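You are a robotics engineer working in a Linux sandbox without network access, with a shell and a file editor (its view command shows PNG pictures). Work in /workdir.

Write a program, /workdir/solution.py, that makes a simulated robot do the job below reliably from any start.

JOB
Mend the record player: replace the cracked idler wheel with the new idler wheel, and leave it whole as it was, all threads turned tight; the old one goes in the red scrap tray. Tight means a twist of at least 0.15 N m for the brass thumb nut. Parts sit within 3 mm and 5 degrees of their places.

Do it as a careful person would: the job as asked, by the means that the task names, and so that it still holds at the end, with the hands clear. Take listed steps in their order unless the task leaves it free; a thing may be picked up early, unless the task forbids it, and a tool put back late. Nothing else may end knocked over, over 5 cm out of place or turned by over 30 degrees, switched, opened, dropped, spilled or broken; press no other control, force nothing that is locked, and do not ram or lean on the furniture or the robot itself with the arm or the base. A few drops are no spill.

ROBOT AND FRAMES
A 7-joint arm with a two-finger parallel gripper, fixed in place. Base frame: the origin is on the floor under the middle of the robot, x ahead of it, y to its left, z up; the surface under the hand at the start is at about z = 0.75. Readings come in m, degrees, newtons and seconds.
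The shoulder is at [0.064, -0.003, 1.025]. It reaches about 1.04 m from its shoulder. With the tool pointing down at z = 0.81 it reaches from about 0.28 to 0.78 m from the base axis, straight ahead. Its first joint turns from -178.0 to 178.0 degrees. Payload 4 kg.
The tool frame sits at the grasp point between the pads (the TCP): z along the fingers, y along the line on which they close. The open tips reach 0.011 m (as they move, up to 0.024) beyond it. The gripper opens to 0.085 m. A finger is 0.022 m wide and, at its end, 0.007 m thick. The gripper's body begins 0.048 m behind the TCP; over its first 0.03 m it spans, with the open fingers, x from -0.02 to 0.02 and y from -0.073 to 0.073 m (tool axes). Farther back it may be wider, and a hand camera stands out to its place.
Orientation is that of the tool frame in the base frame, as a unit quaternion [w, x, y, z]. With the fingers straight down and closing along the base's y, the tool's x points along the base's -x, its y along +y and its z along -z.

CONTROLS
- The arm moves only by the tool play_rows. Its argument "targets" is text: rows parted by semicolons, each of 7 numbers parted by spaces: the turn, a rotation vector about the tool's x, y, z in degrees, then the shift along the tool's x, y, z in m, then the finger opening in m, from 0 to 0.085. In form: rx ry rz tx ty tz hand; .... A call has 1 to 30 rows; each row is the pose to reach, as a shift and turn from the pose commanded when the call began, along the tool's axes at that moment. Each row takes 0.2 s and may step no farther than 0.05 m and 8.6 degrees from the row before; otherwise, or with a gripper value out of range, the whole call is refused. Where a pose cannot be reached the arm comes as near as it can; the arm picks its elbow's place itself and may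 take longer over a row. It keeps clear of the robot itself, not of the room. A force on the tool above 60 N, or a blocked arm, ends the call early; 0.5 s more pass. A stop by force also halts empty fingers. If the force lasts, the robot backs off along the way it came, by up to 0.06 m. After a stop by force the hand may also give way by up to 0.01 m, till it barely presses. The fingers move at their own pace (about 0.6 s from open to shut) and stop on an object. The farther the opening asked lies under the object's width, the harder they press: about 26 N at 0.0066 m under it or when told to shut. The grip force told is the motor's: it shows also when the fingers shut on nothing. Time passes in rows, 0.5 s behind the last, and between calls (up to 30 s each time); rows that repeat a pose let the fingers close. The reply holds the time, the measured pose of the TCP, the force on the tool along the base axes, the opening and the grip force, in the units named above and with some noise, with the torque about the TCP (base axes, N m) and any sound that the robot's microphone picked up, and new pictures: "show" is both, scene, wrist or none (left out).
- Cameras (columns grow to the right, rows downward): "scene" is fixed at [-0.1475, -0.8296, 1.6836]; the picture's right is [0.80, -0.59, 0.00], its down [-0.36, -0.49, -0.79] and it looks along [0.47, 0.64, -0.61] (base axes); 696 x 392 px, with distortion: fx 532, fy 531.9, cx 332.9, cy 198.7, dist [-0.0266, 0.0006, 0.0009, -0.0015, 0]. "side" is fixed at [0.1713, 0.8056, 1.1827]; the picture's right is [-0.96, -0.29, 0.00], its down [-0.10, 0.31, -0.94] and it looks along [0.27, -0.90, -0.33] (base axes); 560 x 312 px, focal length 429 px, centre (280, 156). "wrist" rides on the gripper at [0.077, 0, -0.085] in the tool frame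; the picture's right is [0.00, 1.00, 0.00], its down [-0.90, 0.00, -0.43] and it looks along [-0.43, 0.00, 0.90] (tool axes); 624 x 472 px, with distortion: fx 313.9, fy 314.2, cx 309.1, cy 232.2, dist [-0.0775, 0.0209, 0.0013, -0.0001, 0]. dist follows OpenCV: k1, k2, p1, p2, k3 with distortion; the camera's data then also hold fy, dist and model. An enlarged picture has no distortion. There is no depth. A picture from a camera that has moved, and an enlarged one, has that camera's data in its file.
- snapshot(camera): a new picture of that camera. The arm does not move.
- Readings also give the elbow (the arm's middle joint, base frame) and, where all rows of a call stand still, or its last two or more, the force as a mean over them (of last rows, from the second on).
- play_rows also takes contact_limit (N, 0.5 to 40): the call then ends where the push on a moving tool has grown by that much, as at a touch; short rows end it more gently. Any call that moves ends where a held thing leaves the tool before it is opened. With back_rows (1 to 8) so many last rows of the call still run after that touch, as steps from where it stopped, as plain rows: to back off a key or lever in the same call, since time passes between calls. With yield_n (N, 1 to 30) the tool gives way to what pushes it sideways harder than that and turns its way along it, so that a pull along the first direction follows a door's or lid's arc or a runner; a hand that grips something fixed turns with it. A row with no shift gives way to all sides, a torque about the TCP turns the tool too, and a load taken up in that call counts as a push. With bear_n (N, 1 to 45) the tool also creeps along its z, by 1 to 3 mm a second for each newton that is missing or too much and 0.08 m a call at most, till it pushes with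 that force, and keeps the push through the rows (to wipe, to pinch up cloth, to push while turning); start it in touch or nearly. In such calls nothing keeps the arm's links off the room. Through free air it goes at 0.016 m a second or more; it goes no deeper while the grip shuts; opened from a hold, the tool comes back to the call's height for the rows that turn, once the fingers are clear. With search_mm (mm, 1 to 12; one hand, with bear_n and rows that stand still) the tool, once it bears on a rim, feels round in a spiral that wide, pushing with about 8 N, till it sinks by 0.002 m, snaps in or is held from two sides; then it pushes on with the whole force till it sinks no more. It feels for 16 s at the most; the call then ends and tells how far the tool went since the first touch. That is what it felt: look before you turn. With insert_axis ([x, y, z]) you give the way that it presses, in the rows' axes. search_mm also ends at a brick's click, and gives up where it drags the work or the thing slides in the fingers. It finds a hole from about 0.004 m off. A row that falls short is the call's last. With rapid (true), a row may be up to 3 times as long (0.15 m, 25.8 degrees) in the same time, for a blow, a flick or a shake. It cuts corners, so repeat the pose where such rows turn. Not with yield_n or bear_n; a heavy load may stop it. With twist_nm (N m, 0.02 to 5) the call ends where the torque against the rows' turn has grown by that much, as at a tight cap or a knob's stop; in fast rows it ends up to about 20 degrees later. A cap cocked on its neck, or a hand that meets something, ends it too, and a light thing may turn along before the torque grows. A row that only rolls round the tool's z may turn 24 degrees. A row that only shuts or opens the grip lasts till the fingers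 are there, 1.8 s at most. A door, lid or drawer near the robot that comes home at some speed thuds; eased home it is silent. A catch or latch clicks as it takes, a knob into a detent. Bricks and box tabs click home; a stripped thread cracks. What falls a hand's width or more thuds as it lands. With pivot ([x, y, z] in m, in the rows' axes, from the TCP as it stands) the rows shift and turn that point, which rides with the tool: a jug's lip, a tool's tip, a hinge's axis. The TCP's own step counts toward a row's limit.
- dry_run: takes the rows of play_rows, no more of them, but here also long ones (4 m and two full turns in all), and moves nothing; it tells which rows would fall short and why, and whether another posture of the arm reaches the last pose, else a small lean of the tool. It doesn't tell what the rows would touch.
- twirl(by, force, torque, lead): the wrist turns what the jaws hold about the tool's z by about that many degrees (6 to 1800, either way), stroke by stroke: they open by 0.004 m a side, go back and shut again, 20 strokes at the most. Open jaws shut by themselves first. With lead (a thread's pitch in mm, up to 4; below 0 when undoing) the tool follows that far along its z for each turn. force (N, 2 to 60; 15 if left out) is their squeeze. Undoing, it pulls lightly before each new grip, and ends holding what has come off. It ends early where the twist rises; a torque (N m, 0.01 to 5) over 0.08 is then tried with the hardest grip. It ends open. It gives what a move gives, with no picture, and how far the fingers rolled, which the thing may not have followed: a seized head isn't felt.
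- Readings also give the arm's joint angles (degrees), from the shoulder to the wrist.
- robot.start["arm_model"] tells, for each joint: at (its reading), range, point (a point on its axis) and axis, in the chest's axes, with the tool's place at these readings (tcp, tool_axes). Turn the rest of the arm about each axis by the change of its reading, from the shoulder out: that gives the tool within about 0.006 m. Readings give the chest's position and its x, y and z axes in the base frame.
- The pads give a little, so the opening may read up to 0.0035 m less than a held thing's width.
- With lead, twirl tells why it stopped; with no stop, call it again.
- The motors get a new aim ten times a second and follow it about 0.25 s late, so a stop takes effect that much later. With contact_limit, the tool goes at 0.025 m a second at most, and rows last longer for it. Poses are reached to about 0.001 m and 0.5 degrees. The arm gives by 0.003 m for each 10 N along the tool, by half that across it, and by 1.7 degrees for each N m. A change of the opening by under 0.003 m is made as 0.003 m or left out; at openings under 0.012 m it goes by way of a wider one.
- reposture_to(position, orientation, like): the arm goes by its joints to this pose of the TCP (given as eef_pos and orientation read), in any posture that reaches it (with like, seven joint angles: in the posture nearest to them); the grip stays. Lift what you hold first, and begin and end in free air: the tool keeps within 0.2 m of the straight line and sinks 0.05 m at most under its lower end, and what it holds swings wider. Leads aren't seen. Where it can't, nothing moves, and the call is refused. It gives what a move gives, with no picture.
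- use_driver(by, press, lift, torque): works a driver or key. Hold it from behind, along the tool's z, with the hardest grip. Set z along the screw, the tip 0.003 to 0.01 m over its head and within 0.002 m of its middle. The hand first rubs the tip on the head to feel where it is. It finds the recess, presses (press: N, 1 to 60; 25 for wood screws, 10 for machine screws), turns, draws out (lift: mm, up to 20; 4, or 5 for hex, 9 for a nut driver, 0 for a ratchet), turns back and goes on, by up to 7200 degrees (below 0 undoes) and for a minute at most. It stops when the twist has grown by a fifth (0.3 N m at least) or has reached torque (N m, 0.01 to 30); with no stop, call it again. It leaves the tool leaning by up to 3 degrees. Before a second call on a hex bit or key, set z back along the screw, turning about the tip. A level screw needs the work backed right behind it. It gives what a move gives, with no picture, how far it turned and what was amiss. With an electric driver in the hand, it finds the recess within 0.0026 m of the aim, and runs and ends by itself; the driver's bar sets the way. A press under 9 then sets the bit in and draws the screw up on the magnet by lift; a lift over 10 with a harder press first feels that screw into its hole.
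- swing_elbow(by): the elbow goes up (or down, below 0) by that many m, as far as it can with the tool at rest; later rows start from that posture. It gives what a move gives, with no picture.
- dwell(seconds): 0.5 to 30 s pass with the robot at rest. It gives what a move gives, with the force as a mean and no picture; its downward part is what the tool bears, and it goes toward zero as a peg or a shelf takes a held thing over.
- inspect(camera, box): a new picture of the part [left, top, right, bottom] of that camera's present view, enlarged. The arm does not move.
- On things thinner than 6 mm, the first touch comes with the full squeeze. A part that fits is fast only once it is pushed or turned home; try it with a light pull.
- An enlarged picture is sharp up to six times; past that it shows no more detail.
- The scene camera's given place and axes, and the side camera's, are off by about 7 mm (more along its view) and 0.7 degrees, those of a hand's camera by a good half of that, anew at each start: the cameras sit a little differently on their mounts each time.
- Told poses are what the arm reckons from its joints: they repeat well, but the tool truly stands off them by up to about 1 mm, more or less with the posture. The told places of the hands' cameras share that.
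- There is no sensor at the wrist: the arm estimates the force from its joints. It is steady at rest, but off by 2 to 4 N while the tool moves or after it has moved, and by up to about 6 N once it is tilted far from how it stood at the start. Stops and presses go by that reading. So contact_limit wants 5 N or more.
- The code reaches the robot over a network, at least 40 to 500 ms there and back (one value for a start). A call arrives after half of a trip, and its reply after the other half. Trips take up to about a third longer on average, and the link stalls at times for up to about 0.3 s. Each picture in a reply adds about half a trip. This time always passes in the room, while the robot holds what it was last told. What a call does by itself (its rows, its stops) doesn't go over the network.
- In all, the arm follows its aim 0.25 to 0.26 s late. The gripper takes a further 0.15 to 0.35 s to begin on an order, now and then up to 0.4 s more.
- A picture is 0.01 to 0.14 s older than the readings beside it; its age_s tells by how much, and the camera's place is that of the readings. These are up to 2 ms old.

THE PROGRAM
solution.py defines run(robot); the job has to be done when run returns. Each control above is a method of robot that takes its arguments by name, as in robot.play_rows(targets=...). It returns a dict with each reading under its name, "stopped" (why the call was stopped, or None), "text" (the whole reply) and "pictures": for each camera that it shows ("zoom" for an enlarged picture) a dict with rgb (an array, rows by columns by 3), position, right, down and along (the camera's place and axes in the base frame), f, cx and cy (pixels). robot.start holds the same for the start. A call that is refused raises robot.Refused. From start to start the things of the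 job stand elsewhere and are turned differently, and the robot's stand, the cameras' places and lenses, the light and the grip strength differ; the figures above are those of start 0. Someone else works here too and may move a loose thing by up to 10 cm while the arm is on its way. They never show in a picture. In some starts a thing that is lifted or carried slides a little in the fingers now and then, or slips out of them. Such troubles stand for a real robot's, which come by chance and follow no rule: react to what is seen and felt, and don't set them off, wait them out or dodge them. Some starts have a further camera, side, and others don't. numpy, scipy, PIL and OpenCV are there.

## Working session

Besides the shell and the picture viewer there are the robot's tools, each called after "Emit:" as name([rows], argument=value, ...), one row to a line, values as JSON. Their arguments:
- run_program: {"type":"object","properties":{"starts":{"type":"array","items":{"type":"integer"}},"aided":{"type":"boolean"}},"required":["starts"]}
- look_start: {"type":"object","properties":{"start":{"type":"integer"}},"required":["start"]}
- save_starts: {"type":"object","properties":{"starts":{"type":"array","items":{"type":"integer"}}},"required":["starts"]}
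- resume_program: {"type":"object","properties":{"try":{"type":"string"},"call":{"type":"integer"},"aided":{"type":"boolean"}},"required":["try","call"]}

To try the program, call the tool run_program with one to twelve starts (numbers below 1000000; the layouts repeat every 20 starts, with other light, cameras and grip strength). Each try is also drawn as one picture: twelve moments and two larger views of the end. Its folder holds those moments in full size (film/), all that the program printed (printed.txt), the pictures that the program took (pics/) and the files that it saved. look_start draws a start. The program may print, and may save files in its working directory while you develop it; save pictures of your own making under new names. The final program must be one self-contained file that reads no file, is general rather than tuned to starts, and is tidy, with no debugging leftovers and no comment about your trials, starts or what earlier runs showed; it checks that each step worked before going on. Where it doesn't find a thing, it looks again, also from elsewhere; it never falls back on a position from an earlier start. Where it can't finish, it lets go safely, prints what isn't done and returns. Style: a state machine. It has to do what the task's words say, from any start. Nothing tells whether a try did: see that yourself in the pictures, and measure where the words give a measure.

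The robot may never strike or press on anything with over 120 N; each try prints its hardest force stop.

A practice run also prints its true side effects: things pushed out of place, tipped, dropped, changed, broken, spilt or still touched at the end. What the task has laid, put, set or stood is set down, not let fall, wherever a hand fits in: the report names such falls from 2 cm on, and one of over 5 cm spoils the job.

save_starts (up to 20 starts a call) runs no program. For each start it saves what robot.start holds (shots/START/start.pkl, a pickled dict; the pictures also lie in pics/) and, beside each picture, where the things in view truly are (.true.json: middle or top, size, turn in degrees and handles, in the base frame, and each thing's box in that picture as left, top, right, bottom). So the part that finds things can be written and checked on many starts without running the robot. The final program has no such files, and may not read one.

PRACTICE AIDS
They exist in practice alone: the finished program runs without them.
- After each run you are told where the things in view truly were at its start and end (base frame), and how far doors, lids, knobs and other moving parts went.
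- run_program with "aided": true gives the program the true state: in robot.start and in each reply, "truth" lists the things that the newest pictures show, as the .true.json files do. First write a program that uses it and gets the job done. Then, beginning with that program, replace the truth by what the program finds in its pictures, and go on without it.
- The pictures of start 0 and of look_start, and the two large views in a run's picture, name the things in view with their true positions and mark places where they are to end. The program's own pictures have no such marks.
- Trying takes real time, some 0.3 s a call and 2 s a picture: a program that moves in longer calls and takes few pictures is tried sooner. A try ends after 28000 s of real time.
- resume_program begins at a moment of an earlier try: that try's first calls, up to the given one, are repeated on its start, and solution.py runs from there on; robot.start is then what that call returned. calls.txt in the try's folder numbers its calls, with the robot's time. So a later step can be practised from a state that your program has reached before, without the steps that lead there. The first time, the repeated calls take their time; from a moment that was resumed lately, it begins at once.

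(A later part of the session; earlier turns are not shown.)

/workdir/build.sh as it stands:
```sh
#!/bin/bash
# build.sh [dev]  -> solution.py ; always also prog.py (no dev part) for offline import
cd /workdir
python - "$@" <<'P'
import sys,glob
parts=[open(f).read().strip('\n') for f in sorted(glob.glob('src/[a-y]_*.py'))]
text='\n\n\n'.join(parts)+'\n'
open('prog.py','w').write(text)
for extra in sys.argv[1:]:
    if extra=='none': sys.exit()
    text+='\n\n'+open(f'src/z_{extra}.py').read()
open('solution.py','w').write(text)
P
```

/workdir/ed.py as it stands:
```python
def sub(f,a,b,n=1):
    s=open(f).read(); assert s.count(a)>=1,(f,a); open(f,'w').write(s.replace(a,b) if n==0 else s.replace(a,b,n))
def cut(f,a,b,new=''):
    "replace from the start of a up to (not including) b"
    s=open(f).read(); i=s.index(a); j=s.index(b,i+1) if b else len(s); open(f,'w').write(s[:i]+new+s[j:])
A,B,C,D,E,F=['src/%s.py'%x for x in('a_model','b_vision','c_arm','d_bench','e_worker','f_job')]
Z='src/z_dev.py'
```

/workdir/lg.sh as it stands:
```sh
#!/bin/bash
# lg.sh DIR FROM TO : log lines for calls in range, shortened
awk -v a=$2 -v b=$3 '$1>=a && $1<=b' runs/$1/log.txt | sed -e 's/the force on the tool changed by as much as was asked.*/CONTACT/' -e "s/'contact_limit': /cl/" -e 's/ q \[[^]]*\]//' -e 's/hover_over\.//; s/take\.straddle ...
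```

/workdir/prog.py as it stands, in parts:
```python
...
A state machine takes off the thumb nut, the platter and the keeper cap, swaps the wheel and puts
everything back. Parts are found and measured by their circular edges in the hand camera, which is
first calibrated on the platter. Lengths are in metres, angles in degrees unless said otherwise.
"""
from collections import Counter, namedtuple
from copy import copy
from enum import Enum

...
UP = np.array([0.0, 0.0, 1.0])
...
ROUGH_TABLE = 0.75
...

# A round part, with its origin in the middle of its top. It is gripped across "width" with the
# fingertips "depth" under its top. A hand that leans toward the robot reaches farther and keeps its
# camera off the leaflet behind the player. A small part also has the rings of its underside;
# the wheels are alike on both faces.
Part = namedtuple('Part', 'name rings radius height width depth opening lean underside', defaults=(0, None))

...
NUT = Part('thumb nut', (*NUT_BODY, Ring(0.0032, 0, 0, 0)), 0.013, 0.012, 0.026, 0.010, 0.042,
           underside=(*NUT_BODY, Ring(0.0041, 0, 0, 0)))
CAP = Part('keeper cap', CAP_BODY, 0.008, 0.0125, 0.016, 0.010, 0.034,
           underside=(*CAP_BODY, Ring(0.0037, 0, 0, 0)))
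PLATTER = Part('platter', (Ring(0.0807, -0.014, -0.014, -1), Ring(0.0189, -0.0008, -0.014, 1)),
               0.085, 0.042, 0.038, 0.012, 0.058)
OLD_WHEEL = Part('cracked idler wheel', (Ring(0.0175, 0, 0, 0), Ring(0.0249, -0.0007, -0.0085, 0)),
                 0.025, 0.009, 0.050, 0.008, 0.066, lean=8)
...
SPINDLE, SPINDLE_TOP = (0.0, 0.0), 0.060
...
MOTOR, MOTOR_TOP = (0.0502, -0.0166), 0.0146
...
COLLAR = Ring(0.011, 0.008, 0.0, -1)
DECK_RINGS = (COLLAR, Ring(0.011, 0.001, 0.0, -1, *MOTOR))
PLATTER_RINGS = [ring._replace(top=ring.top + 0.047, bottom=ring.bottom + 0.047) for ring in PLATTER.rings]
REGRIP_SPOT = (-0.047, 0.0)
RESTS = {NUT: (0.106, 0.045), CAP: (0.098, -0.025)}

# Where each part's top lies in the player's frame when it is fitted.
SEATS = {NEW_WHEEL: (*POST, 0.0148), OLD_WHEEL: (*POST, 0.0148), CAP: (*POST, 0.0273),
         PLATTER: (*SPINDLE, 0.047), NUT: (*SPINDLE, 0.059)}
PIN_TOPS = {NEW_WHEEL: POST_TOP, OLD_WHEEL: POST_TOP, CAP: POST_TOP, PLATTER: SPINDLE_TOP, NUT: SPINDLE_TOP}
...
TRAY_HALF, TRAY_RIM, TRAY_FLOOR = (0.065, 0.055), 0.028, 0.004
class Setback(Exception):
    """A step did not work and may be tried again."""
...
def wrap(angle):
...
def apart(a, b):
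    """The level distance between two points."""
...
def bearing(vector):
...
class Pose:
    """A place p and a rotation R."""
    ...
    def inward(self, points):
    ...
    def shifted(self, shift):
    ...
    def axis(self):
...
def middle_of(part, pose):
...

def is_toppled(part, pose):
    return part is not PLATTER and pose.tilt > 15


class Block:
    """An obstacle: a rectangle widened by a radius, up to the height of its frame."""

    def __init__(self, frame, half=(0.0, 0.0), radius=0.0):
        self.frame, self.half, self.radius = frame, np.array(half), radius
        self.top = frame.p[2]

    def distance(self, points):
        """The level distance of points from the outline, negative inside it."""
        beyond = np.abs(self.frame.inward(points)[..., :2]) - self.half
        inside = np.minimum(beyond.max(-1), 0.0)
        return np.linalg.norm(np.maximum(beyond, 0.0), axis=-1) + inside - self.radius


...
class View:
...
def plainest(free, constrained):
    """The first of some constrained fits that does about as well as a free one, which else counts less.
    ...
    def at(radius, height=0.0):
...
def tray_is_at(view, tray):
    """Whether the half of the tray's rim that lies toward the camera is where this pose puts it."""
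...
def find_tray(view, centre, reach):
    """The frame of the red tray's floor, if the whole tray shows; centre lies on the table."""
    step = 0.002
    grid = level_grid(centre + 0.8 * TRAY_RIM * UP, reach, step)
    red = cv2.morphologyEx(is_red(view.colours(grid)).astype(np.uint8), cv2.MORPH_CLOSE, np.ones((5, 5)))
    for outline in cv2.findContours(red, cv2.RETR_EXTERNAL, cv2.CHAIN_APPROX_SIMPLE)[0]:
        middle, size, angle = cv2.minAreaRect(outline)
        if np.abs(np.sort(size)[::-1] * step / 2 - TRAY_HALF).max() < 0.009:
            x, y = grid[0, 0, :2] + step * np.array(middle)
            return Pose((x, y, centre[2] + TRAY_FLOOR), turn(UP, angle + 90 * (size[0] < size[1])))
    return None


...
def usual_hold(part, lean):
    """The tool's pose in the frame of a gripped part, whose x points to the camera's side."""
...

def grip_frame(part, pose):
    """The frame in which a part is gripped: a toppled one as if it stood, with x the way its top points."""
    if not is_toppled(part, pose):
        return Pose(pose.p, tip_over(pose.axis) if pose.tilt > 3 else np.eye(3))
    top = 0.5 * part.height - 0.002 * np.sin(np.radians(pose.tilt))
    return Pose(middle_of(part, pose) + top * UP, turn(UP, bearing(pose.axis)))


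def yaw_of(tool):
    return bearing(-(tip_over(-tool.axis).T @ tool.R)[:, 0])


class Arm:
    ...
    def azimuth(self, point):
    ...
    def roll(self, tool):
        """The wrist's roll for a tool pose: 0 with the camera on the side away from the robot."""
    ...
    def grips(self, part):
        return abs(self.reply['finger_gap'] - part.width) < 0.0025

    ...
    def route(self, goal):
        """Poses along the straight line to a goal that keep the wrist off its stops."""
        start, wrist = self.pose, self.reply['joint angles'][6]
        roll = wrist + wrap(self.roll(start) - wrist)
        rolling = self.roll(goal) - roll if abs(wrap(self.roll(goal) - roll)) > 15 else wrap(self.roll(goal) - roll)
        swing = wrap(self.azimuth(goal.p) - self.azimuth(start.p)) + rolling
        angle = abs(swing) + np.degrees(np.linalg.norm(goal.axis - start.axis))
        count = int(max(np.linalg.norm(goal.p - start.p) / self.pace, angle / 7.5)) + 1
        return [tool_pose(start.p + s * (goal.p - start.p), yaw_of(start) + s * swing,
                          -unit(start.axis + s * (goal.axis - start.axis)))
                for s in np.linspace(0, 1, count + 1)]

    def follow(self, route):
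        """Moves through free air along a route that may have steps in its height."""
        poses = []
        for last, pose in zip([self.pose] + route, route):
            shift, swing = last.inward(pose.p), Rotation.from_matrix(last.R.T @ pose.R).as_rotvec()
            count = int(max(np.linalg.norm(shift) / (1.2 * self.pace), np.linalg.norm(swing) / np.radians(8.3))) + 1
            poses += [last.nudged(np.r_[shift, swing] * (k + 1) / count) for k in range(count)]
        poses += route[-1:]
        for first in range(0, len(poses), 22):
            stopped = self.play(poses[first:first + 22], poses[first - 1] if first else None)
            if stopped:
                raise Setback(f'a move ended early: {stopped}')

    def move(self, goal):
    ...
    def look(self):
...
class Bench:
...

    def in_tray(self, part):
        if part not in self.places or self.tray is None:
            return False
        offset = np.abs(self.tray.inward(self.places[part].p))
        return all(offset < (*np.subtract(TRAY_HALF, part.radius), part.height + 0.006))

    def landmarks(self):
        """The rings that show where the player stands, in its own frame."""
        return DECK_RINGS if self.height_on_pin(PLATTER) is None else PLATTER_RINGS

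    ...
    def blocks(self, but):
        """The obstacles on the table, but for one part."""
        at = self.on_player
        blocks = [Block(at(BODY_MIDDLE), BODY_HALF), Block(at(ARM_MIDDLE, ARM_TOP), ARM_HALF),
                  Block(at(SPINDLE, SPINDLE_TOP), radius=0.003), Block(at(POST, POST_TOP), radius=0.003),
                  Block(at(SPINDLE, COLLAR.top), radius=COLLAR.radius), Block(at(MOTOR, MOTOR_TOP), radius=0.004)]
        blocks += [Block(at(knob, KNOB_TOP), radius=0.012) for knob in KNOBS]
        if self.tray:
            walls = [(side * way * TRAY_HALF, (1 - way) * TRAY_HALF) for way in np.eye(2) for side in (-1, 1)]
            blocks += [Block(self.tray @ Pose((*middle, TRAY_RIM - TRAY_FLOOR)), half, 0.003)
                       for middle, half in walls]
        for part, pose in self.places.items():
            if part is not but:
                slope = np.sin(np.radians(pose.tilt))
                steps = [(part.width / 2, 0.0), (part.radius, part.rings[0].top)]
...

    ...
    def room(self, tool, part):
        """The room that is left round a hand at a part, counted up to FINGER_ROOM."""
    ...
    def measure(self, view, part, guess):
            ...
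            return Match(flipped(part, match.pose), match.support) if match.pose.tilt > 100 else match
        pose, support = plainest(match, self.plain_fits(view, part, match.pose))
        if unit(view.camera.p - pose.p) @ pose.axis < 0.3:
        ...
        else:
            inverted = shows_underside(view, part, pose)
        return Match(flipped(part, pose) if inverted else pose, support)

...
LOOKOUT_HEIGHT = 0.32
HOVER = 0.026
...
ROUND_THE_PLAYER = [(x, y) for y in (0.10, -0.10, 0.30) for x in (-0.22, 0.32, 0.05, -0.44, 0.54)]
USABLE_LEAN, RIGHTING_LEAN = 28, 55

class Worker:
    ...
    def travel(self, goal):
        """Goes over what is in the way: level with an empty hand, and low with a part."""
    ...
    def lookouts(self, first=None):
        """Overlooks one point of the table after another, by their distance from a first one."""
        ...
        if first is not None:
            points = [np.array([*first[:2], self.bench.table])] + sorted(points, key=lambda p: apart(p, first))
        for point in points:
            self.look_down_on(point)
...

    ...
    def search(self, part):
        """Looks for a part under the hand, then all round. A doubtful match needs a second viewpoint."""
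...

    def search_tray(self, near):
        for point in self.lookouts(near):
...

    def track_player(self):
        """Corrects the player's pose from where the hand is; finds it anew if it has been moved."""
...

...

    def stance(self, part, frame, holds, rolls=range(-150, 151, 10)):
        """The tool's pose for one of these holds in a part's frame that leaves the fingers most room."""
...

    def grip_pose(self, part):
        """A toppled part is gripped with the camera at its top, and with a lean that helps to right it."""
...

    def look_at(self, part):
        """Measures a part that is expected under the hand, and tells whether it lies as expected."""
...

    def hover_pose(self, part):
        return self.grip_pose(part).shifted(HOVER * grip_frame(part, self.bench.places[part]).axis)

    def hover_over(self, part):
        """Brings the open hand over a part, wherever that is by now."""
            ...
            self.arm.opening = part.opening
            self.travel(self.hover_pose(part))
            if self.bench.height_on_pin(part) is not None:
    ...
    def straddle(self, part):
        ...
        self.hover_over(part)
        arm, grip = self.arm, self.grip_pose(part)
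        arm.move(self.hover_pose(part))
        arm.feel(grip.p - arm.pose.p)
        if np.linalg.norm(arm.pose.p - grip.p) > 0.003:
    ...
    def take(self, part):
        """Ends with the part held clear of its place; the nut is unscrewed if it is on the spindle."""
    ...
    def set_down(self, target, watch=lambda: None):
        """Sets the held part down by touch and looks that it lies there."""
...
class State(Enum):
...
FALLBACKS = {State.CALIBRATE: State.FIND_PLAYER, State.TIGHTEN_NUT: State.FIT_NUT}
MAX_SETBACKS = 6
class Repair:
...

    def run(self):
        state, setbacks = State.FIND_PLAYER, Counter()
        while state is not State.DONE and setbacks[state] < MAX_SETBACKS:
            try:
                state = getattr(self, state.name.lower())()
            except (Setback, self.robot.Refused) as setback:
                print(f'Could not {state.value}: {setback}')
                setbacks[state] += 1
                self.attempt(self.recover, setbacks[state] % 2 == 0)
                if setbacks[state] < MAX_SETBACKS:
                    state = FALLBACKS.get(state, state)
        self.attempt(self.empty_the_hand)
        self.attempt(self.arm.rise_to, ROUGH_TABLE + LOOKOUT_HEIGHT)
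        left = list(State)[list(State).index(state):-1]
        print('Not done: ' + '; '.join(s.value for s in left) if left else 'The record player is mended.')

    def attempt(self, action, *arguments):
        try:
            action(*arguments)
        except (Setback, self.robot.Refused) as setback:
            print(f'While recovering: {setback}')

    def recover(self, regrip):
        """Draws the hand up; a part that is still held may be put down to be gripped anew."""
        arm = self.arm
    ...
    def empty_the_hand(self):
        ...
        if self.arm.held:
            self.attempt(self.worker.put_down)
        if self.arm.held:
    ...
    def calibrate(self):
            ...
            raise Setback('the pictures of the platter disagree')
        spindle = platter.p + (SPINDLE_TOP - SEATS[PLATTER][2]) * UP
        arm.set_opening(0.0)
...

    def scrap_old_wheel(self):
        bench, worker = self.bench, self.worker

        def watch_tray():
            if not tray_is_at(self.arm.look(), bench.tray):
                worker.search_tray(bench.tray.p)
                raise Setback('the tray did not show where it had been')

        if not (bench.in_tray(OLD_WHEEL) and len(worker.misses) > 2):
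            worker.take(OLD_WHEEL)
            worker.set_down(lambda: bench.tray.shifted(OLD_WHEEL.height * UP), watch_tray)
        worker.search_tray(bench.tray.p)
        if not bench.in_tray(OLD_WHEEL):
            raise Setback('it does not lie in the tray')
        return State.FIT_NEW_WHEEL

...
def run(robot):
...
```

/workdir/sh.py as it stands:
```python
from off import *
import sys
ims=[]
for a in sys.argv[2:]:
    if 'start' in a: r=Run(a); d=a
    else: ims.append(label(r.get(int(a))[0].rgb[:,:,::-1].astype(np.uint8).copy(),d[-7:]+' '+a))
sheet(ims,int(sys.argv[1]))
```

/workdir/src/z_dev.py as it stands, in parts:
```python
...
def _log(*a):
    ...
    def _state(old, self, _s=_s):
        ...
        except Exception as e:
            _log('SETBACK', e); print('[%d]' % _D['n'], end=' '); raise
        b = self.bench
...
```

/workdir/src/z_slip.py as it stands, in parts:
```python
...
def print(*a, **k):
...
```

```bash
cd /workdir; cat src/z_slip.py; ./lg.sh 026_start105 1 45 230; ls runs/026_start105 runs/026_start105/pics | head -60
```

```text
# ---- slip test (development only): lets parts go in mid carry to exercise the recovery ----
import random
_DROP = dict(left=None, rng=None)
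_DROPS = {'REMOVE_NUT': 1, 'REMOVE_PLATTER': 1, 'REMOVE_CAP': 1, 'SCRAP_OLD_WHEEL': 1, 'FIT_NEW_WHEEL': 1, 'FIT_CAP': 1, 'FIT_PLATTER': 1, 'FIT_NUT': 1}
@_patch(Arm, 'follow')
def _follow(old, self, route):
    st = _stack(); state = st.split('.')[0].upper(); part = self.held
    if _DROP['rng'] is None: _DROP['rng'] = random.Random(int(1e4 * abs(self.pose.p).sum()) + int(self.lens.focal[0] * 100)); _DROP['left'] = dict(_DROPS)
    rng = _DROP['rng']
    if not (part and st.endswith('bring_over.travel') and _DROP['left'].get(state) and len(route) > 3): return old(self, route)
    _DROP['left'][state] -= 1
    j = _D['job']; b = j.bench; w = j.worker
    i = rng.randrange(0, len(route) - 1); s = rng.random()
    at = Pose(route[i].p + s * (route[i + 1].p - route[i].p), route[i].R); way = unit((route[i + 1].p - route[i].p) * (1, 1, 0) + 1e-6)
    old(self, route[:i + 1] + [at]); start = self.pose.p
    self.held = None; self.opening = part.width + 0.006
    self.play([Pose(start + s * way, self.pose.R) for s in (0.0005, 0.001, 0.002, 0.004)])
    self.shift(0.05 * UP); w.look_down_on(start); self.look(); t, tilt = _true(part)
    rel = lambda p: None if p is None else _mm(b.player.inward(p))
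    _log('  DROP', part.name, 'at', rel(start), '->', rel(t), 'tilt', tilt)
    raise Setback('T%s' % tilt)
_print = print
def print(*a, **k):
    if a and isinstance(a[0], str) and ': T' in a[0]: _print(a[0].split(': ')[-1], end=' ')
    else: _print(*a, **k)
  1  420.1 str.search.lookouts.look_down_on.move 3  [618.7 -350.6 1069.8] F [-0.5, -2.0, 0.4] g 0.0851 0.1  
  3  420.1   PICK cracked idler wheel True [(0.93, 35)] [570.7 -316.1 773.1] 35 | true [571.0 -317.0 772.0] 35
  4  438.0 str.travel 12  [570.6 -317.6 1069.7] F [-0.4, -1.0, 0.7] g 0.0664 0.0  
  5  440.6 str.travel.move 10  [569.5 -317.5 816.5] F [0.4, 0.0, 2.5] g 0.0664 0.0  
  6  440.6   LOOK cracked idler wheel True [(0.93, 40)] moved [-0.4 -0.5 -1.0] tilt 40.0 pin None | err [-0.7 0.7 0.3] tilt 35
  7  441.9 str.move 2  [570.7 -317.2 815.8] F [0.3, -0.7, 1.9] g 0.0664 0.1  
  8  443.6 str.feel 2 {cl6.0} [570.1 -317.9 788.9] F [0.1, -0.8, 2.6] g 0.0664 0.0  
  9  449.2 take.close_on.set_opening.play 1  [570.1 -318.1 789.6] F [0.5, -0.8, 4.7] g 0.0519 39.7  
 10  450.3 take.lift 1 {cl30} [570.7 -318.0 800.6] F [-0.3, 0.4, -1.2] g 0.0519 39.2  
 11  455.3 take.put_down.travel 22  [508.9 -82.7 912.1] F [0.1, -0.2, -0.2] g 0.0519 39.4  
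 12  458.2 take.put_down.travel 11  [478.0 35.7 859.6] F [-1.4, -0.5, 0.8] g 0.0519 39.6  
 13  459.2 take.put_down.travel.move 2  [480.1 36.0 873.8] F [-1.3, 0.3, -0.6] g 0.0519 39.8  
 14  460.9 take.put_down.feel 4 {cl6.0} [479.7 36.0 857.0] F [-1.8, 0.4, 2.1] g 0.0519 39.6 stopped in row 2: CONTACT
 15  461.7 take.put_down.feel 1  [479.8 36.1 857.0] F [-2.5, 0.3, 6.1] g 0.0519 39.2  
 16  462.6 take.put_down.feel 1  [479.9 35.9 857.1] F [-1.6, 0.1, 2.2] g 0.0519 39.4  
 17  463.8 take.put_down.let_go.set_opening.play 1  [480.0 36.0 857.2] F [-1.3, 0.6, 0.8] g 0.066 0.1  
 18  464.8 take.put_down.let_go 2  [479.9 36.1 883.0] F [-0.1, 0.5, -1.1] g 0.066 0.1  
 19  468.3 str.travel 14  [478.2 27.6 908.6] F [-0.3, -0.9, -1.1] g 0.066 0.0  
 20  469.4 str.travel.move 2  [478.0 27.5 886.9] F [-0.7, -0.3, 1.3] g 0.066 0.2  
 21  469.4   LOOK cracked idler wheel False [None] | err [-57.0 -38.8 -5.3] tilt 31
 22  473.1 str.search.lookouts.look_down_on.rise_to.move 8  [477.8 27.9 1070.5] F [-0.3, -0.5, 0.5] g 0.0851 0.0  
 23  475.1 str.search.lookouts.look_down_on.move 7  [508.9 29.2 1069.6] F [-1.1, 0.3, -0.7] g 0.0851 0.1  
 25  475.1   PICK cracked idler wheel True [(0.96, 30)] [537.6 65.3 845.9] 30 | true [538.0 65.0 848.0] 31
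 26  481.4 str.travel 19  [534.7 60.3 1070.3] F [-0.8, -1.1, 0.8] g 0.066 0.1  
 27  483.7 str.travel.move 8  [535.0 60.3 888.4] F [1.0, -0.4, 0.7] g 0.066 0.0  
 28  483.7   LOOK cracked idler wheel True [(0.92, 28)] moved [-0.3 0.9 2.3] tilt 28.5 pin None | err [-0.7 1.1 0.1] tilt 31
 29  484.9 str.move 2  [535.7 61.4 892.0] F [-0.2, -0.1, 0.2] g 0.066 0.0  
 30  486.6 str.feel 2 {cl6.0} [535.4 61.4 865.1] F [0.3, -2.1, 2.5] g 0.066 0.1  
 31  492.2 take.close_on.set_opening.play 1  [535.3 61.5 865.7] F [0.3, -1.9, 1.8] g 0.0519 39.5  
 32  493.3 take.lift 1 {cl30} [535.1 61.6 877.2] F [-0.3, 0.3, -2.2] g 0.0519 39.7  
 33  498.4 set_down.bring_over.travel 22  [573.0 -224.8 891.5] F [-1.8, 1.1, 0.9] g 0.0519 39.7  
 34  501.4 set_down.bring_over.travel 12  [589.7 -360.9 830.7] F [-1.8, -0.5, -1.8] g 0.0519 40.1  
 35  502.4 set_down.bring_over.travel.move 2  [588.4 -359.9 831.8] F [-0.6, -0.7, -0.9] g 0.0519 39.3  
 37  506.5 set_down.bring_over.watch_tray.search_tray.lookouts.look_down_on.rise_to.move 16  [586.9 -360.5 1070.1] F [-0.7, 0.0, -1.5] g 0.0519 40.0  
 38  508.3 set_down.bring_over.watch_tray.search_tray.lookouts.look_down_on.move 4  [615.6 -379.3 1070.0] F [-1.4, 1.8, -1.9] g 0.0519 39.9  
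 40  509.5 set_down.bring_over.watch_tray.search_tray.lookouts.look_down_on.rise_to.move 2  [615.5 -379.4 1070.2] F [-1.4, 1.6, -1.8] g 0.0519 39.4  
 41  510.9 set_down.bring_over.watch_tray.search_tray.lookouts.look_down_on.move 4  [641.8 -347.2 1070.1] F [-2.7, 0.7, -1.1] g 0.0519 40.2  
 43  512.2 set_down.bring_over.watch_tray.search_tray.lookouts.look_down_on.rise_to.move 2  [641.8 -347.2 1070.2] F [-2.7, 0.6, -1.2] g 0.0519 39.7  
 44  515.6 set_down.bring_over.watch_tray.search_tray.lookouts.look_down_on.move 14  [438.7 -372.2 1071.3] F [0.5, 0.1, -1.2] g 0.0519 39.8  
runs/026_start105:
calls.txt
film
film.png
log.txt
pics
printed.txt
solution.py
start.pkl
views.pkl

runs/026_start105/pics:
186_wrist.json
186_wrist.png
188_zoom.json
188_zoom.png
189_zoom.json
189_zoom.png
193_zoom.json
193_zoom.png
209_zoom.json
209_zoom.png
212_zoom.json
212_zoom.png
213_zoom.json
213_zoom.png
217_zoom.json
217_zoom.png
225_wrist.json
225_wrist.png
228_wrist.json
228_wrist.png
232_wrist.json
232_wrist.png
235_wrist.json
235_wrist.png
237_wrist.json
237_wrist.png
239_wrist.json
239_wrist.png
242_wrist.json
242_wrist.png
245_wrist.json
245_wrist.png
249_wrist.json
249_wrist.png
252_wrist.json
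252_wrist.png
254_wrist.json
254_wrist.png
256_wrist.json
256_wrist.png
259_wrist.json
259_wrist.png
262_wrist.json
262_wrist.png
265_wrist.json
265_wrist.png
268_wrist.json
268_wrist.png
```

```bash
cd /workdir; python sh.py 3 026_start105 3 6 21 24 28 36
```

```text
(no output)
```

View /workdir/v/a.png

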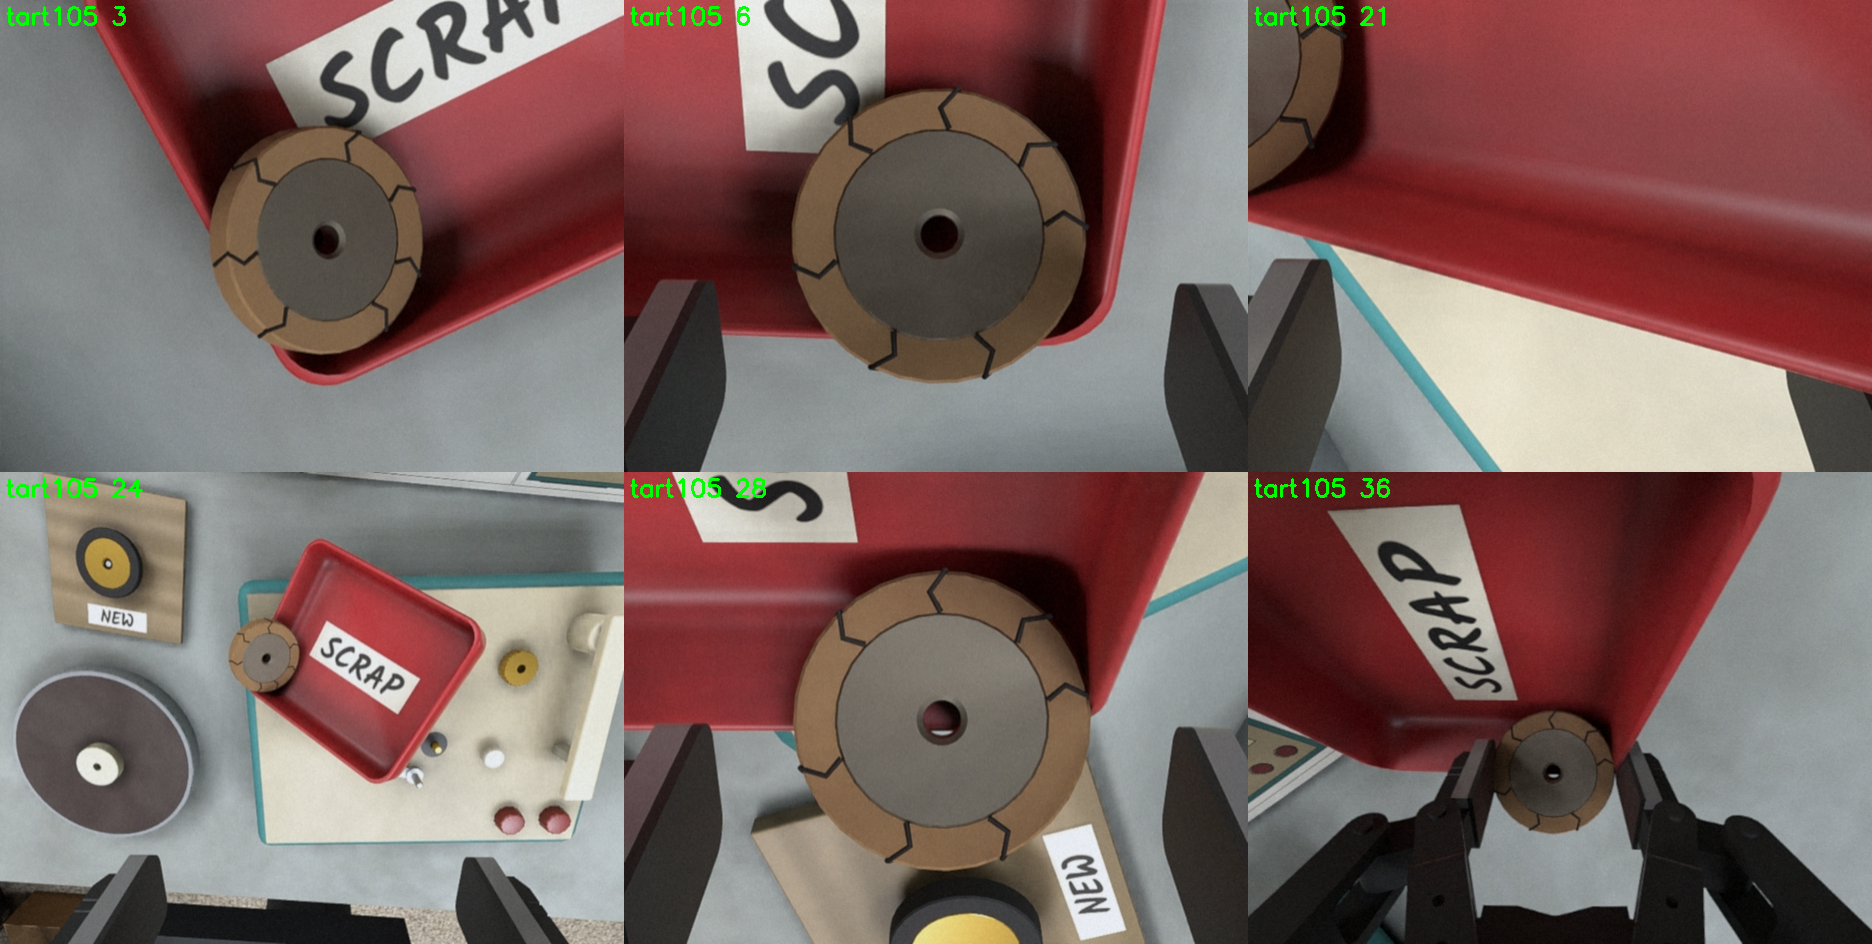

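```bash
cd /workdir; python - <<'P'
import glob,re,collections
h=collections.defaultdict(collections.Counter)
for f in glob.glob('runs/0[12][0-9]_*/log.txt'):
    for l in open(f):
        if ('close_on' in l or 'bring_over' in l) and ' g ' in l:
            g,F=map(float,re.search(r' g ([\d.]+) ([\d.]+)',l).groups())
            if F>10:
                k=min((0.016,0.026,0.038,0.05),key=lambda w:abs(w-g))
                h[(k,'close' if 'close_on' in l else 'carry')][round(g*2000)/2]+=1
for k in sorted(h): print(k,sorted(h[k].items()))
P
grep -n "" runs/020_start105/log.txt | sed -n '/DROP cracked/,+14p' | cut -c1-220
```

```text
(0.016, 'carry') [(0.0, 11), (12.5, 5), (15.5, 235), (16.0, 133)]
(0.016, 'close') [(0.0, 1), (15.5, 75), (16.0, 61)]
(0.026, 'carry') [(25.0, 113), (25.5, 155), (26.0, 187)]
(0.026, 'close') [(23.5, 2), (25.0, 30), (25.5, 47), (26.0, 53)]
(0.038, 'carry') [(36.5, 58), (37.0, 85), (37.5, 150), (38.0, 72)]
(0.038, 'close') [(36.5, 10), (37.0, 18), (37.5, 40), (38.0, 20)]
(0.05, 'carry') [(49.0, 67), (49.5, 154), (50.0, 132), (52.0, 30)]
(0.05, 'close') [(49.0, 13), (49.5, 39), (50.0, 38), (52.0, 2)]
168:165  418.6   DROP cracked idler wheel at [301.9 53.2 11.5] -> [300.9 56.7 -48.2] tilt 35
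169:165  418.6 SETBACK T35
170:166  420.0 attempt.recover.rise_to.move.follow.play 3  [593.3 -335.2 1100.4] F [-0.2, -2.0, -0.3] g 0.0851 0.0 q [-37, 49, -23, 24, 18, 105, -5]  
171:166  420.0 STATE SCRAP_OLD_WHEEL
172:167  421.3 scrap_old_wheel.search.lookouts.look_down_on.move.follow.play 3  [618.1 -350.6 1069.0] F [-1.3, 0.6, -1.4] g 0.0851 0.1 q [-36, 52, -22, 23, 19, 101, -5]  
173:169  421.3   PICK cracked idler wheel True [(0.91, 35)] [570.5 -316.1 772.1] 35 | true [571.0 -317.0 772.0] 35
174:170  425.3 scrap_old_wheel.take.straddle.hover_over.travel.follow.play 11  [567.1 -340.4 1069.5] F [-0.8, 0.1, 0.2] g 0.0664 0.0 q [-54, 57, -36, 22, -2, 110, -1]  
175:171  427.9 scrap_old_wheel.take.straddle.hover_over.travel.move.follow.play 10  [567.0 -341.7 809.4] F [0.0, -0.2, 0.6] g 0.0664 0.1 q [-57, 72, -33, 42, 3, 85, 6]  
176:172  427.9   LOOK cracked idler wheel True [(0.94, 35)] moved [-0.3 0.6 0.1] tilt 34.6 pin None | err [0.3 1.4 0.2] tilt 35
177:173  429.3 scrap_old_wheel.take.straddle.move.follow.play 2  [565.8 -340.2 810.5] F [-1.2, -1.3, 0.5] g 0.0664 0.0 q [-58, 70, -34, 47, 2, 81, 6]  
178:174  431.3 scrap_old_wheel.take.straddle.feel.shift.play 2 {'contact_limit': 6.0} [567.4 -327.8 791.7] F [-0.3, -0.2, 1.3] g 0.0664 0.0 q [-59, 70, -35, 51, 4, 76, 6] stopped in row 2: the force on the tool changed b
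179:175  432.1 scrap_old_wheel.take.straddle.feel.shift.play 1  [566.7 -326.7 790.7] F [-0.4, -0.4, 0.8] g 0.0664 0.1 q [-59, 70, -35, 51, 4, 76, 6]  
180:176  432.9 scrap_old_wheel.take.straddle.feel.shift.play 1 {'contact_limit': 6.0} [567.0 -326.4 790.4] F [-1.6, -1.3, 3.8] g 0.0664 0.4 q [-59, 70, -35, 52, 4, 76, 6]  
181:177  434.7 scrap_old_wheel.take.close_on.set_opening.play 1  [567.3 -325.6 789.6] F [-0.4, -1.2, 3.7] g 0.0495 39.3 q [-59, 70, -35, 52, 4, 75, 6]  
182:178  435.8 scrap_old_wheel.take.lift.shift.play 1 {'contact_limit': 30} [566.8 -325.1 800.2] F [-0.3, -0.3, -0.2] g 0.0495 39.4 q [-59, 69, -35, 52, 3, 76, 5]  
```

```bash
cd /workdir; cp -r src src_v4; python - <<'P'
from ed import *
# grip test
sub(C,"return abs(self.reply['finger_gap'] - part.width) < 0.0025","""\"\"\"Whether the pads, which give a little, have this part and nothing else between them.\"\"\"
        return -0.0025 < self.reply['finger_gap'] - part.width < 0.0008""")
cut(C,"def grip_frame(part, pose):","def yaw_of(tool):","")
cut(C,"        rolling = self.roll(goal)","        angle = abs(swing)","""        rolling = self.roll(goal) - roll
        if abs(wrap(rolling)) < 15:
            rolling = wrap(rolling)
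        swing = wrap(self.azimuth(goal.p) - self.azimuth(start.p)) + rolling
""")
cut(C,"            count = int(max(np.linalg.norm(shift)","            poses += [last","""            rows = max(np.linalg.norm(shift) / (1.2 * self.pace), np.degrees(np.linalg.norm(swing)) / 8.3)
            count = int(rows) + 1
""")
cut(A,"def is_toppled(part, pose):","class Block:","")
sub(A,"""PLATTER_RINGS = [ring._replace(top=ring.top + 0.047, bottom=ring.bottom + 0.047) for ring in PLATTER.rings]
""","""PLATTER_TOP = 0.047
PLATTER_RINGS = [ring._replace(top=ring.top + PLATTER_TOP, bottom=ring.bottom + PLATTER_TOP)
                 for ring in PLATTER.rings]
""")
sub(A,"PLATTER: (*SPINDLE, 0.047), NUT: (*SPINDLE, 0.059)}","PLATTER: (*SPINDLE, PLATTER_TOP), NUT: (*SPINDLE, PLATTER_TOP + NUT.height)}")
sub(A,"""REGRIP_SPOT = (-0.047, 0.0)
RESTS = {NUT: (0.106, 0.045), CAP: (0.098, -0.025)}
""","""
# Free spots on the deck: where the small parts wait, and where a part is put down for a new grip.
RESTS = {NUT: (0.106, 0.045), CAP: (0.098, -0.025)}
REGRIP_SPOT = (-0.047, 0.0)
""")
sub(A,"""# A round part, with its origin in the middle of its top. It is gripped across "width" with the
# fingertips "depth" under its top. A hand that leans toward the robot reaches farther and keeps its
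# camera off the leaflet behind the player. A small part also has the rings of its underside;
# the wheels are alike on both faces.
""","""# A round part, with its origin in the middle of its top. It is gripped across "width" with the
# fingertips "depth" under its top. A hand with a "lean" toward the robot reaches farther and keeps
# its camera off the leaflet behind the player. The small parts also have the rings of their
# "underside"; the wheels are alike on both faces.
""")
sub(A,"""everything back. Parts are found and measured by their circular edges in the hand camera, which is
first calibrated on the platter. Lengths are in metres, angles in degrees unless said otherwise.
""","""everything back. Parts are found and measured by their circular edges in the hand camera, which is
first calibrated on the platter. A part that has been moved or has slipped from the fingers is
looked for, righted if it has toppled, and taken again.

Lengths are in metres, forces in newtons and angles in degrees unless said otherwise.
""")
sub(F,"(SPINDLE_TOP - SEATS[PLATTER][2])","(SPINDLE_TOP - PLATTER_TOP)")
sub(B,"for outline in cv2.findContours","for contour in cv2.findContours"); sub(B,"cv2.minAreaRect(outline)","cv2.minAreaRect(contour)")
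sub(D,"pose, support = plainest(match","pose, share = plainest(match"); sub(D,"if inverted else pose, support)","if inverted else pose, share)")
cut(D,"    def in_tray(self, part):","    def landmarks","""    def in_tray(self, part):
        \"\"\"Whether a part's middle lies between the tray's walls and under its rim.\"\"\"
        if part not in self.places:
            return False
        offset = np.abs(self.tray.inward(middle_of(part, self.places[part])))
        return all(offset < (*TRAY_HALF, TRAY_RIM - TRAY_FLOOR))

""")
cut(E,"    def search_tray(self, near):","    def track_player","""    def search_tray(self):
        for point in self.lookouts(self.bench.tray.p):
            tray = find_tray(self.arm.look(), point, 0.3)
            if tray:
                self.bench.tray = tray
                return
        raise Setback('the scrap tray is nowhere to be seen')

""")
sub(F,"worker.search_tray(bench.tray.p)","worker.search_tray()",0)
cut(E,"    def grip_pose(self, part):","    def look_at","""    def approach(self, part):
        \"\"\"The tool's poses over a part and round it. After a miss other holds are preferred.

        A toppled part is taken from straight above, with the camera on the side of its top and with
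        a lean that helps to right it. Any other is taken along its axis.
        \"\"\"
        pose, misses = self.bench.places[part], len(self.misses)
        if part is not PLATTER and pose.tilt > (45 if misses % 3 == 2 else 15):
            top = 0.5 * part.height - 0.002 * np.sin(np.radians(pose.tilt))
            frame = Pose(middle_of(part, pose) + top * UP)
            shifts, leans = np.roll((0.0, 0.004, 0.008, -0.005), -misses), np.array((0, 10, -8)) - pose.tilt / 9
            rolls = (-90, 90) if pose.tilt > 165 else [wrap(bearing(pose.axis) - self.arm.azimuth(pose.p))]
        else:
            frame = pose if pose.tilt > 3 else Pose(pose.p)
            shifts, leans = (0.0, 0.006, -0.006) if misses else (0.0,), range(part.lean, 25, 4)
            rolls = ROLLS
        holds = [usual_hold(part, lean).shifted((shift, 0, 0)) for shift in shifts for lean in leans]
        grip = self.stance(part, frame, holds, rolls)
        return grip.shifted(HOVER * frame.axis), grip

""")
sub(E,"rolls=range(-150, 151, 10)):","rolls=ROLLS):")
sub(E,"USABLE_LEAN, RIGHTING_LEAN = 28, 55","ROLLS = range(-150, 151, 10)\nUSABLE_LEAN, RIGHTING_LEAN = 28, 55")
cut(E,"    def hover_pose(self, part):","    def hover_over","")
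sub(E,"self.travel(self.hover_pose(part))","self.travel(self.approach(part)[0])")
sub(E,"""        arm, grip = self.arm, self.grip_pose(part)
        arm.move(self.hover_pose(part))
""","""        arm, (hover, grip) = self.arm, self.approach(part)
        arm.move(hover)
""")
cut(F,"    def run(self):","    def recover","""    def run(self):
        state, setbacks = State.FIND_PLAYER, Counter()
        while state is not State.DONE and setbacks[state] < MAX_SETBACKS:
            following = self.attempt(state.value, getattr(self, state.name.lower()))
            if not following:
                setbacks[state] += 1
                self.attempt('draw back', self.recover, setbacks[state] % 2 == 0)
                following = FALLBACKS.get(state, state) if setbacks[state] < MAX_SETBACKS else state
            state = following
        self.attempt('let go', self.empty_the_hand)
        self.attempt('raise the hand', self.arm.rise_to, ROUGH_TABLE + LOOKOUT_HEIGHT)
        left = list(State)[list(State).index(state):-1]
        print('Not done: ' + '; '.join(s.value for s in left) if left else 'The record player is mended.')

    @staticmethod
    def attempt(aim, action, *arguments):
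        \"\"\"The action's result, or None after a setback, a refused call or any other trouble.\"\"\"
        try:
            return action(*arguments)
        except Exception as trouble:
            print(f'Could not {aim}: {trouble}')
            return None

""")
sub(F,"self.attempt(self.worker.put_down)","self.attempt('reach a free spot', self.worker.put_down)")
sub(Z,"_log('SETBACK', e); print","_log('SETBACK', e if isinstance(e, Setback) else traceback.format_exc()); print")
P
./build.sh dev multi; python -c "import solution"; awk 'length>110{print FILENAME": "FNR": "length}' prog.py; grep -n "grip_frame\|is_toppled\|grip_pose\|hover_pose" src/*.py *.py | grep -v "^prog\|^solution" | cut -c1-100
```

```text
prog.py: 847: 114
prog.py: 876: 111
prog.py: 985: 111
prog.py: 1073: 112
old.py:901:    def grip_pose(self, part):
old.py:923:            self.travel(self.grip_pose(part).shifted(HOVER * expected.axis))
old.py:933:        arm, axis, grip = self.arm, self.bench.places[part].axis, self.grip_pose(part)
p4.py:12:def is_toppled(part, pose):
p4.py:55:def grip_frame(part, pose):
p4.py:57:    if not is_toppled(part, pose):
p4.py:161:    def grip_pose(self, part):
p4.py:164:        frame = grip_frame(part, pose)
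p4.py:165:        if not is_toppled(part, pose):
p4.py:181:    def hover_pose(self, part):
p4.py:182:        return self.grip_pose(part).shifted(HOVER * grip_frame(part, self.bench.places[par
p4.py:192:            self.travel(self.hover_pose(part))
p4.py:203:        arm, grip = self.arm, self.grip_pose(part)
p4.py:204:        arm.move(self.hover_pose(part))
p7.py:19:cut(E,"    def look_at","    def hover_pose",'''    def look_at(self, part):
p7.py:35:            self.travel(self.hover_pose(part))
```

Emit:
resume_program(try="020_start105", call=165, aided=true)

```text
start 105: the program ran to its end; ended at 470 s after 30 calls; force stops 0; side effects: none; picture: runs/029_start105/film.png
truly, at the start (base frame, m): portable record player middle [0.485, -0.067, 0.815], turned -85.0 degrees; new idler wheel middle [0.589, 0.2, 0.771], turned 175.0 degrees; record platter middle [0.486, -0.022, 0.846], turned -85.0 degrees; brass thumb nut middle [0.486, -0.022, 0.873], turned -85.0 degrees; red scrap tray top [0.591, -0.364, 0.754], turned -95.0 degrees; record player leaflet middle [0.76, -0.06, 0.883], turned -90.0 degrees; red scrap tray middle [0.591, -0.364, 0.764], turned -95.0 degrees; spares board middle [0.589, 0.2, 0.762], turned -95.0 degrees
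truly, at the end (base frame, m): portable record player middle [0.485, -0.068, 0.815], turned -84.0 degrees; new idler wheel middle [0.589, 0.2, 0.771], turned 175.0 degrees; record platter middle [0.418, 0.224, 0.771], turned -50.0 degrees; white keeper cap middle [0.47, -0.122, 0.826], turned -82.0 degrees; brass thumb nut middle [0.542, -0.124, 0.826], turned -9.0 degrees; cracked idler wheel middle [0.574, -0.319, 0.769], turned -103.0 degrees; red scrap tray top [0.604, -0.354, 0.754], turned -85.0 degrees; red scrap tray middle [0.604, -0.354, 0.764], turned -85.0 degrees; record player leaflet middle [0.76, -0.06, 0.883], turned -90.0 degrees
[10] Could not put the cracked wheel in the scrap tray: the fingers did not close on the cracked idler wheel
[18] Could not put the cracked wheel in the scrap tray: the fingers did not close on the cracked idler wheel
[26] Could not put the cracked wheel in the scrap tray: the fingers met something beside the cracked idler wheel
The record player is mended.
calls 30 sim 470 real 79
```

```bash
cd /workdir; python - <<'P'
from ed import *
cut(F,"    def scrap_old_wheel(self):","        worker.search_tray()\n        if not bench.in_tray","""    def scrap_old_wheel(self):
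        \"\"\"A wheel that has slipped into the tray is laid down anew, unless the walls hem it in.\"\"\"
        bench, worker = self.bench, self.worker

        def watch_tray():
            if not tray_is_at(self.arm.look(), bench.tray):
                worker.search_tray()
                raise Setback('the tray did not show where it had been')

        if not self.arm.held and OLD_WHEEL not in bench.places:
            worker.search(OLD_WHEEL)
        if not (bench.in_tray(OLD_WHEEL) and worker.is_hemmed_in(OLD_WHEEL)):
            worker.take(OLD_WHEEL)
            worker.set_down(lambda: bench.tray.shifted(OLD_WHEEL.height * UP), watch_tray)
""")
sub(E,"    def look_at(self, part):","""    def is_hemmed_in(self, part):
        return len(self.misses) > 1 or self.bench.room(self.approach(part)[1], part) < 0

    def look_at(self, part):""")
sub(D,"""                  Block(at(SPINDLE, COLLAR.top), radius=COLLAR.radius), Block(at(MOTOR, MOTOR_TOP), radius=0.004)]""",
"""                  Block(at(SPINDLE, COLLAR.top), radius=COLLAR.radius),
                  Block(at(MOTOR, MOTOR_TOP), radius=0.004)]""")
sub(E,"""            points = [np.array([*first[:2], self.bench.table])] + sorted(points, key=lambda p: apart(p, first))
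""","""            points.append(np.array([*first[:2], self.bench.table]))
            points.sort(key=lambda point: apart(point, first))
""")
sub(E,"""            shifts, leans = np.roll((0.0, 0.004, 0.008, -0.005), -misses), np.array((0, 10, -8)) - pose.tilt / 9
""","""            shifts = np.roll((0.0, 0.004, 0.008, -0.005), -misses)
            leans = np.array((0, 10, -8)) - pose.tilt / 9
""")
sub(E,"""            shifts, leans = (0.0, 0.006, -0.006) if misses else (0.0,), range(part.lean, 25, 4)
""","""            shifts = (0.0, 0.006, -0.006) if misses else (0.0,)
            leans = range(part.lean, 25, 4)
""")
P
./build.sh dev slip; python -c "import solution"; awk 'length>110{print FILENAME": "FNR": "length": "$0}' prog.py
```

```text
prog.py: 877: 111:                                         for block in self.blocks(part) if block.radius + block.half[0] > 0.005)
```

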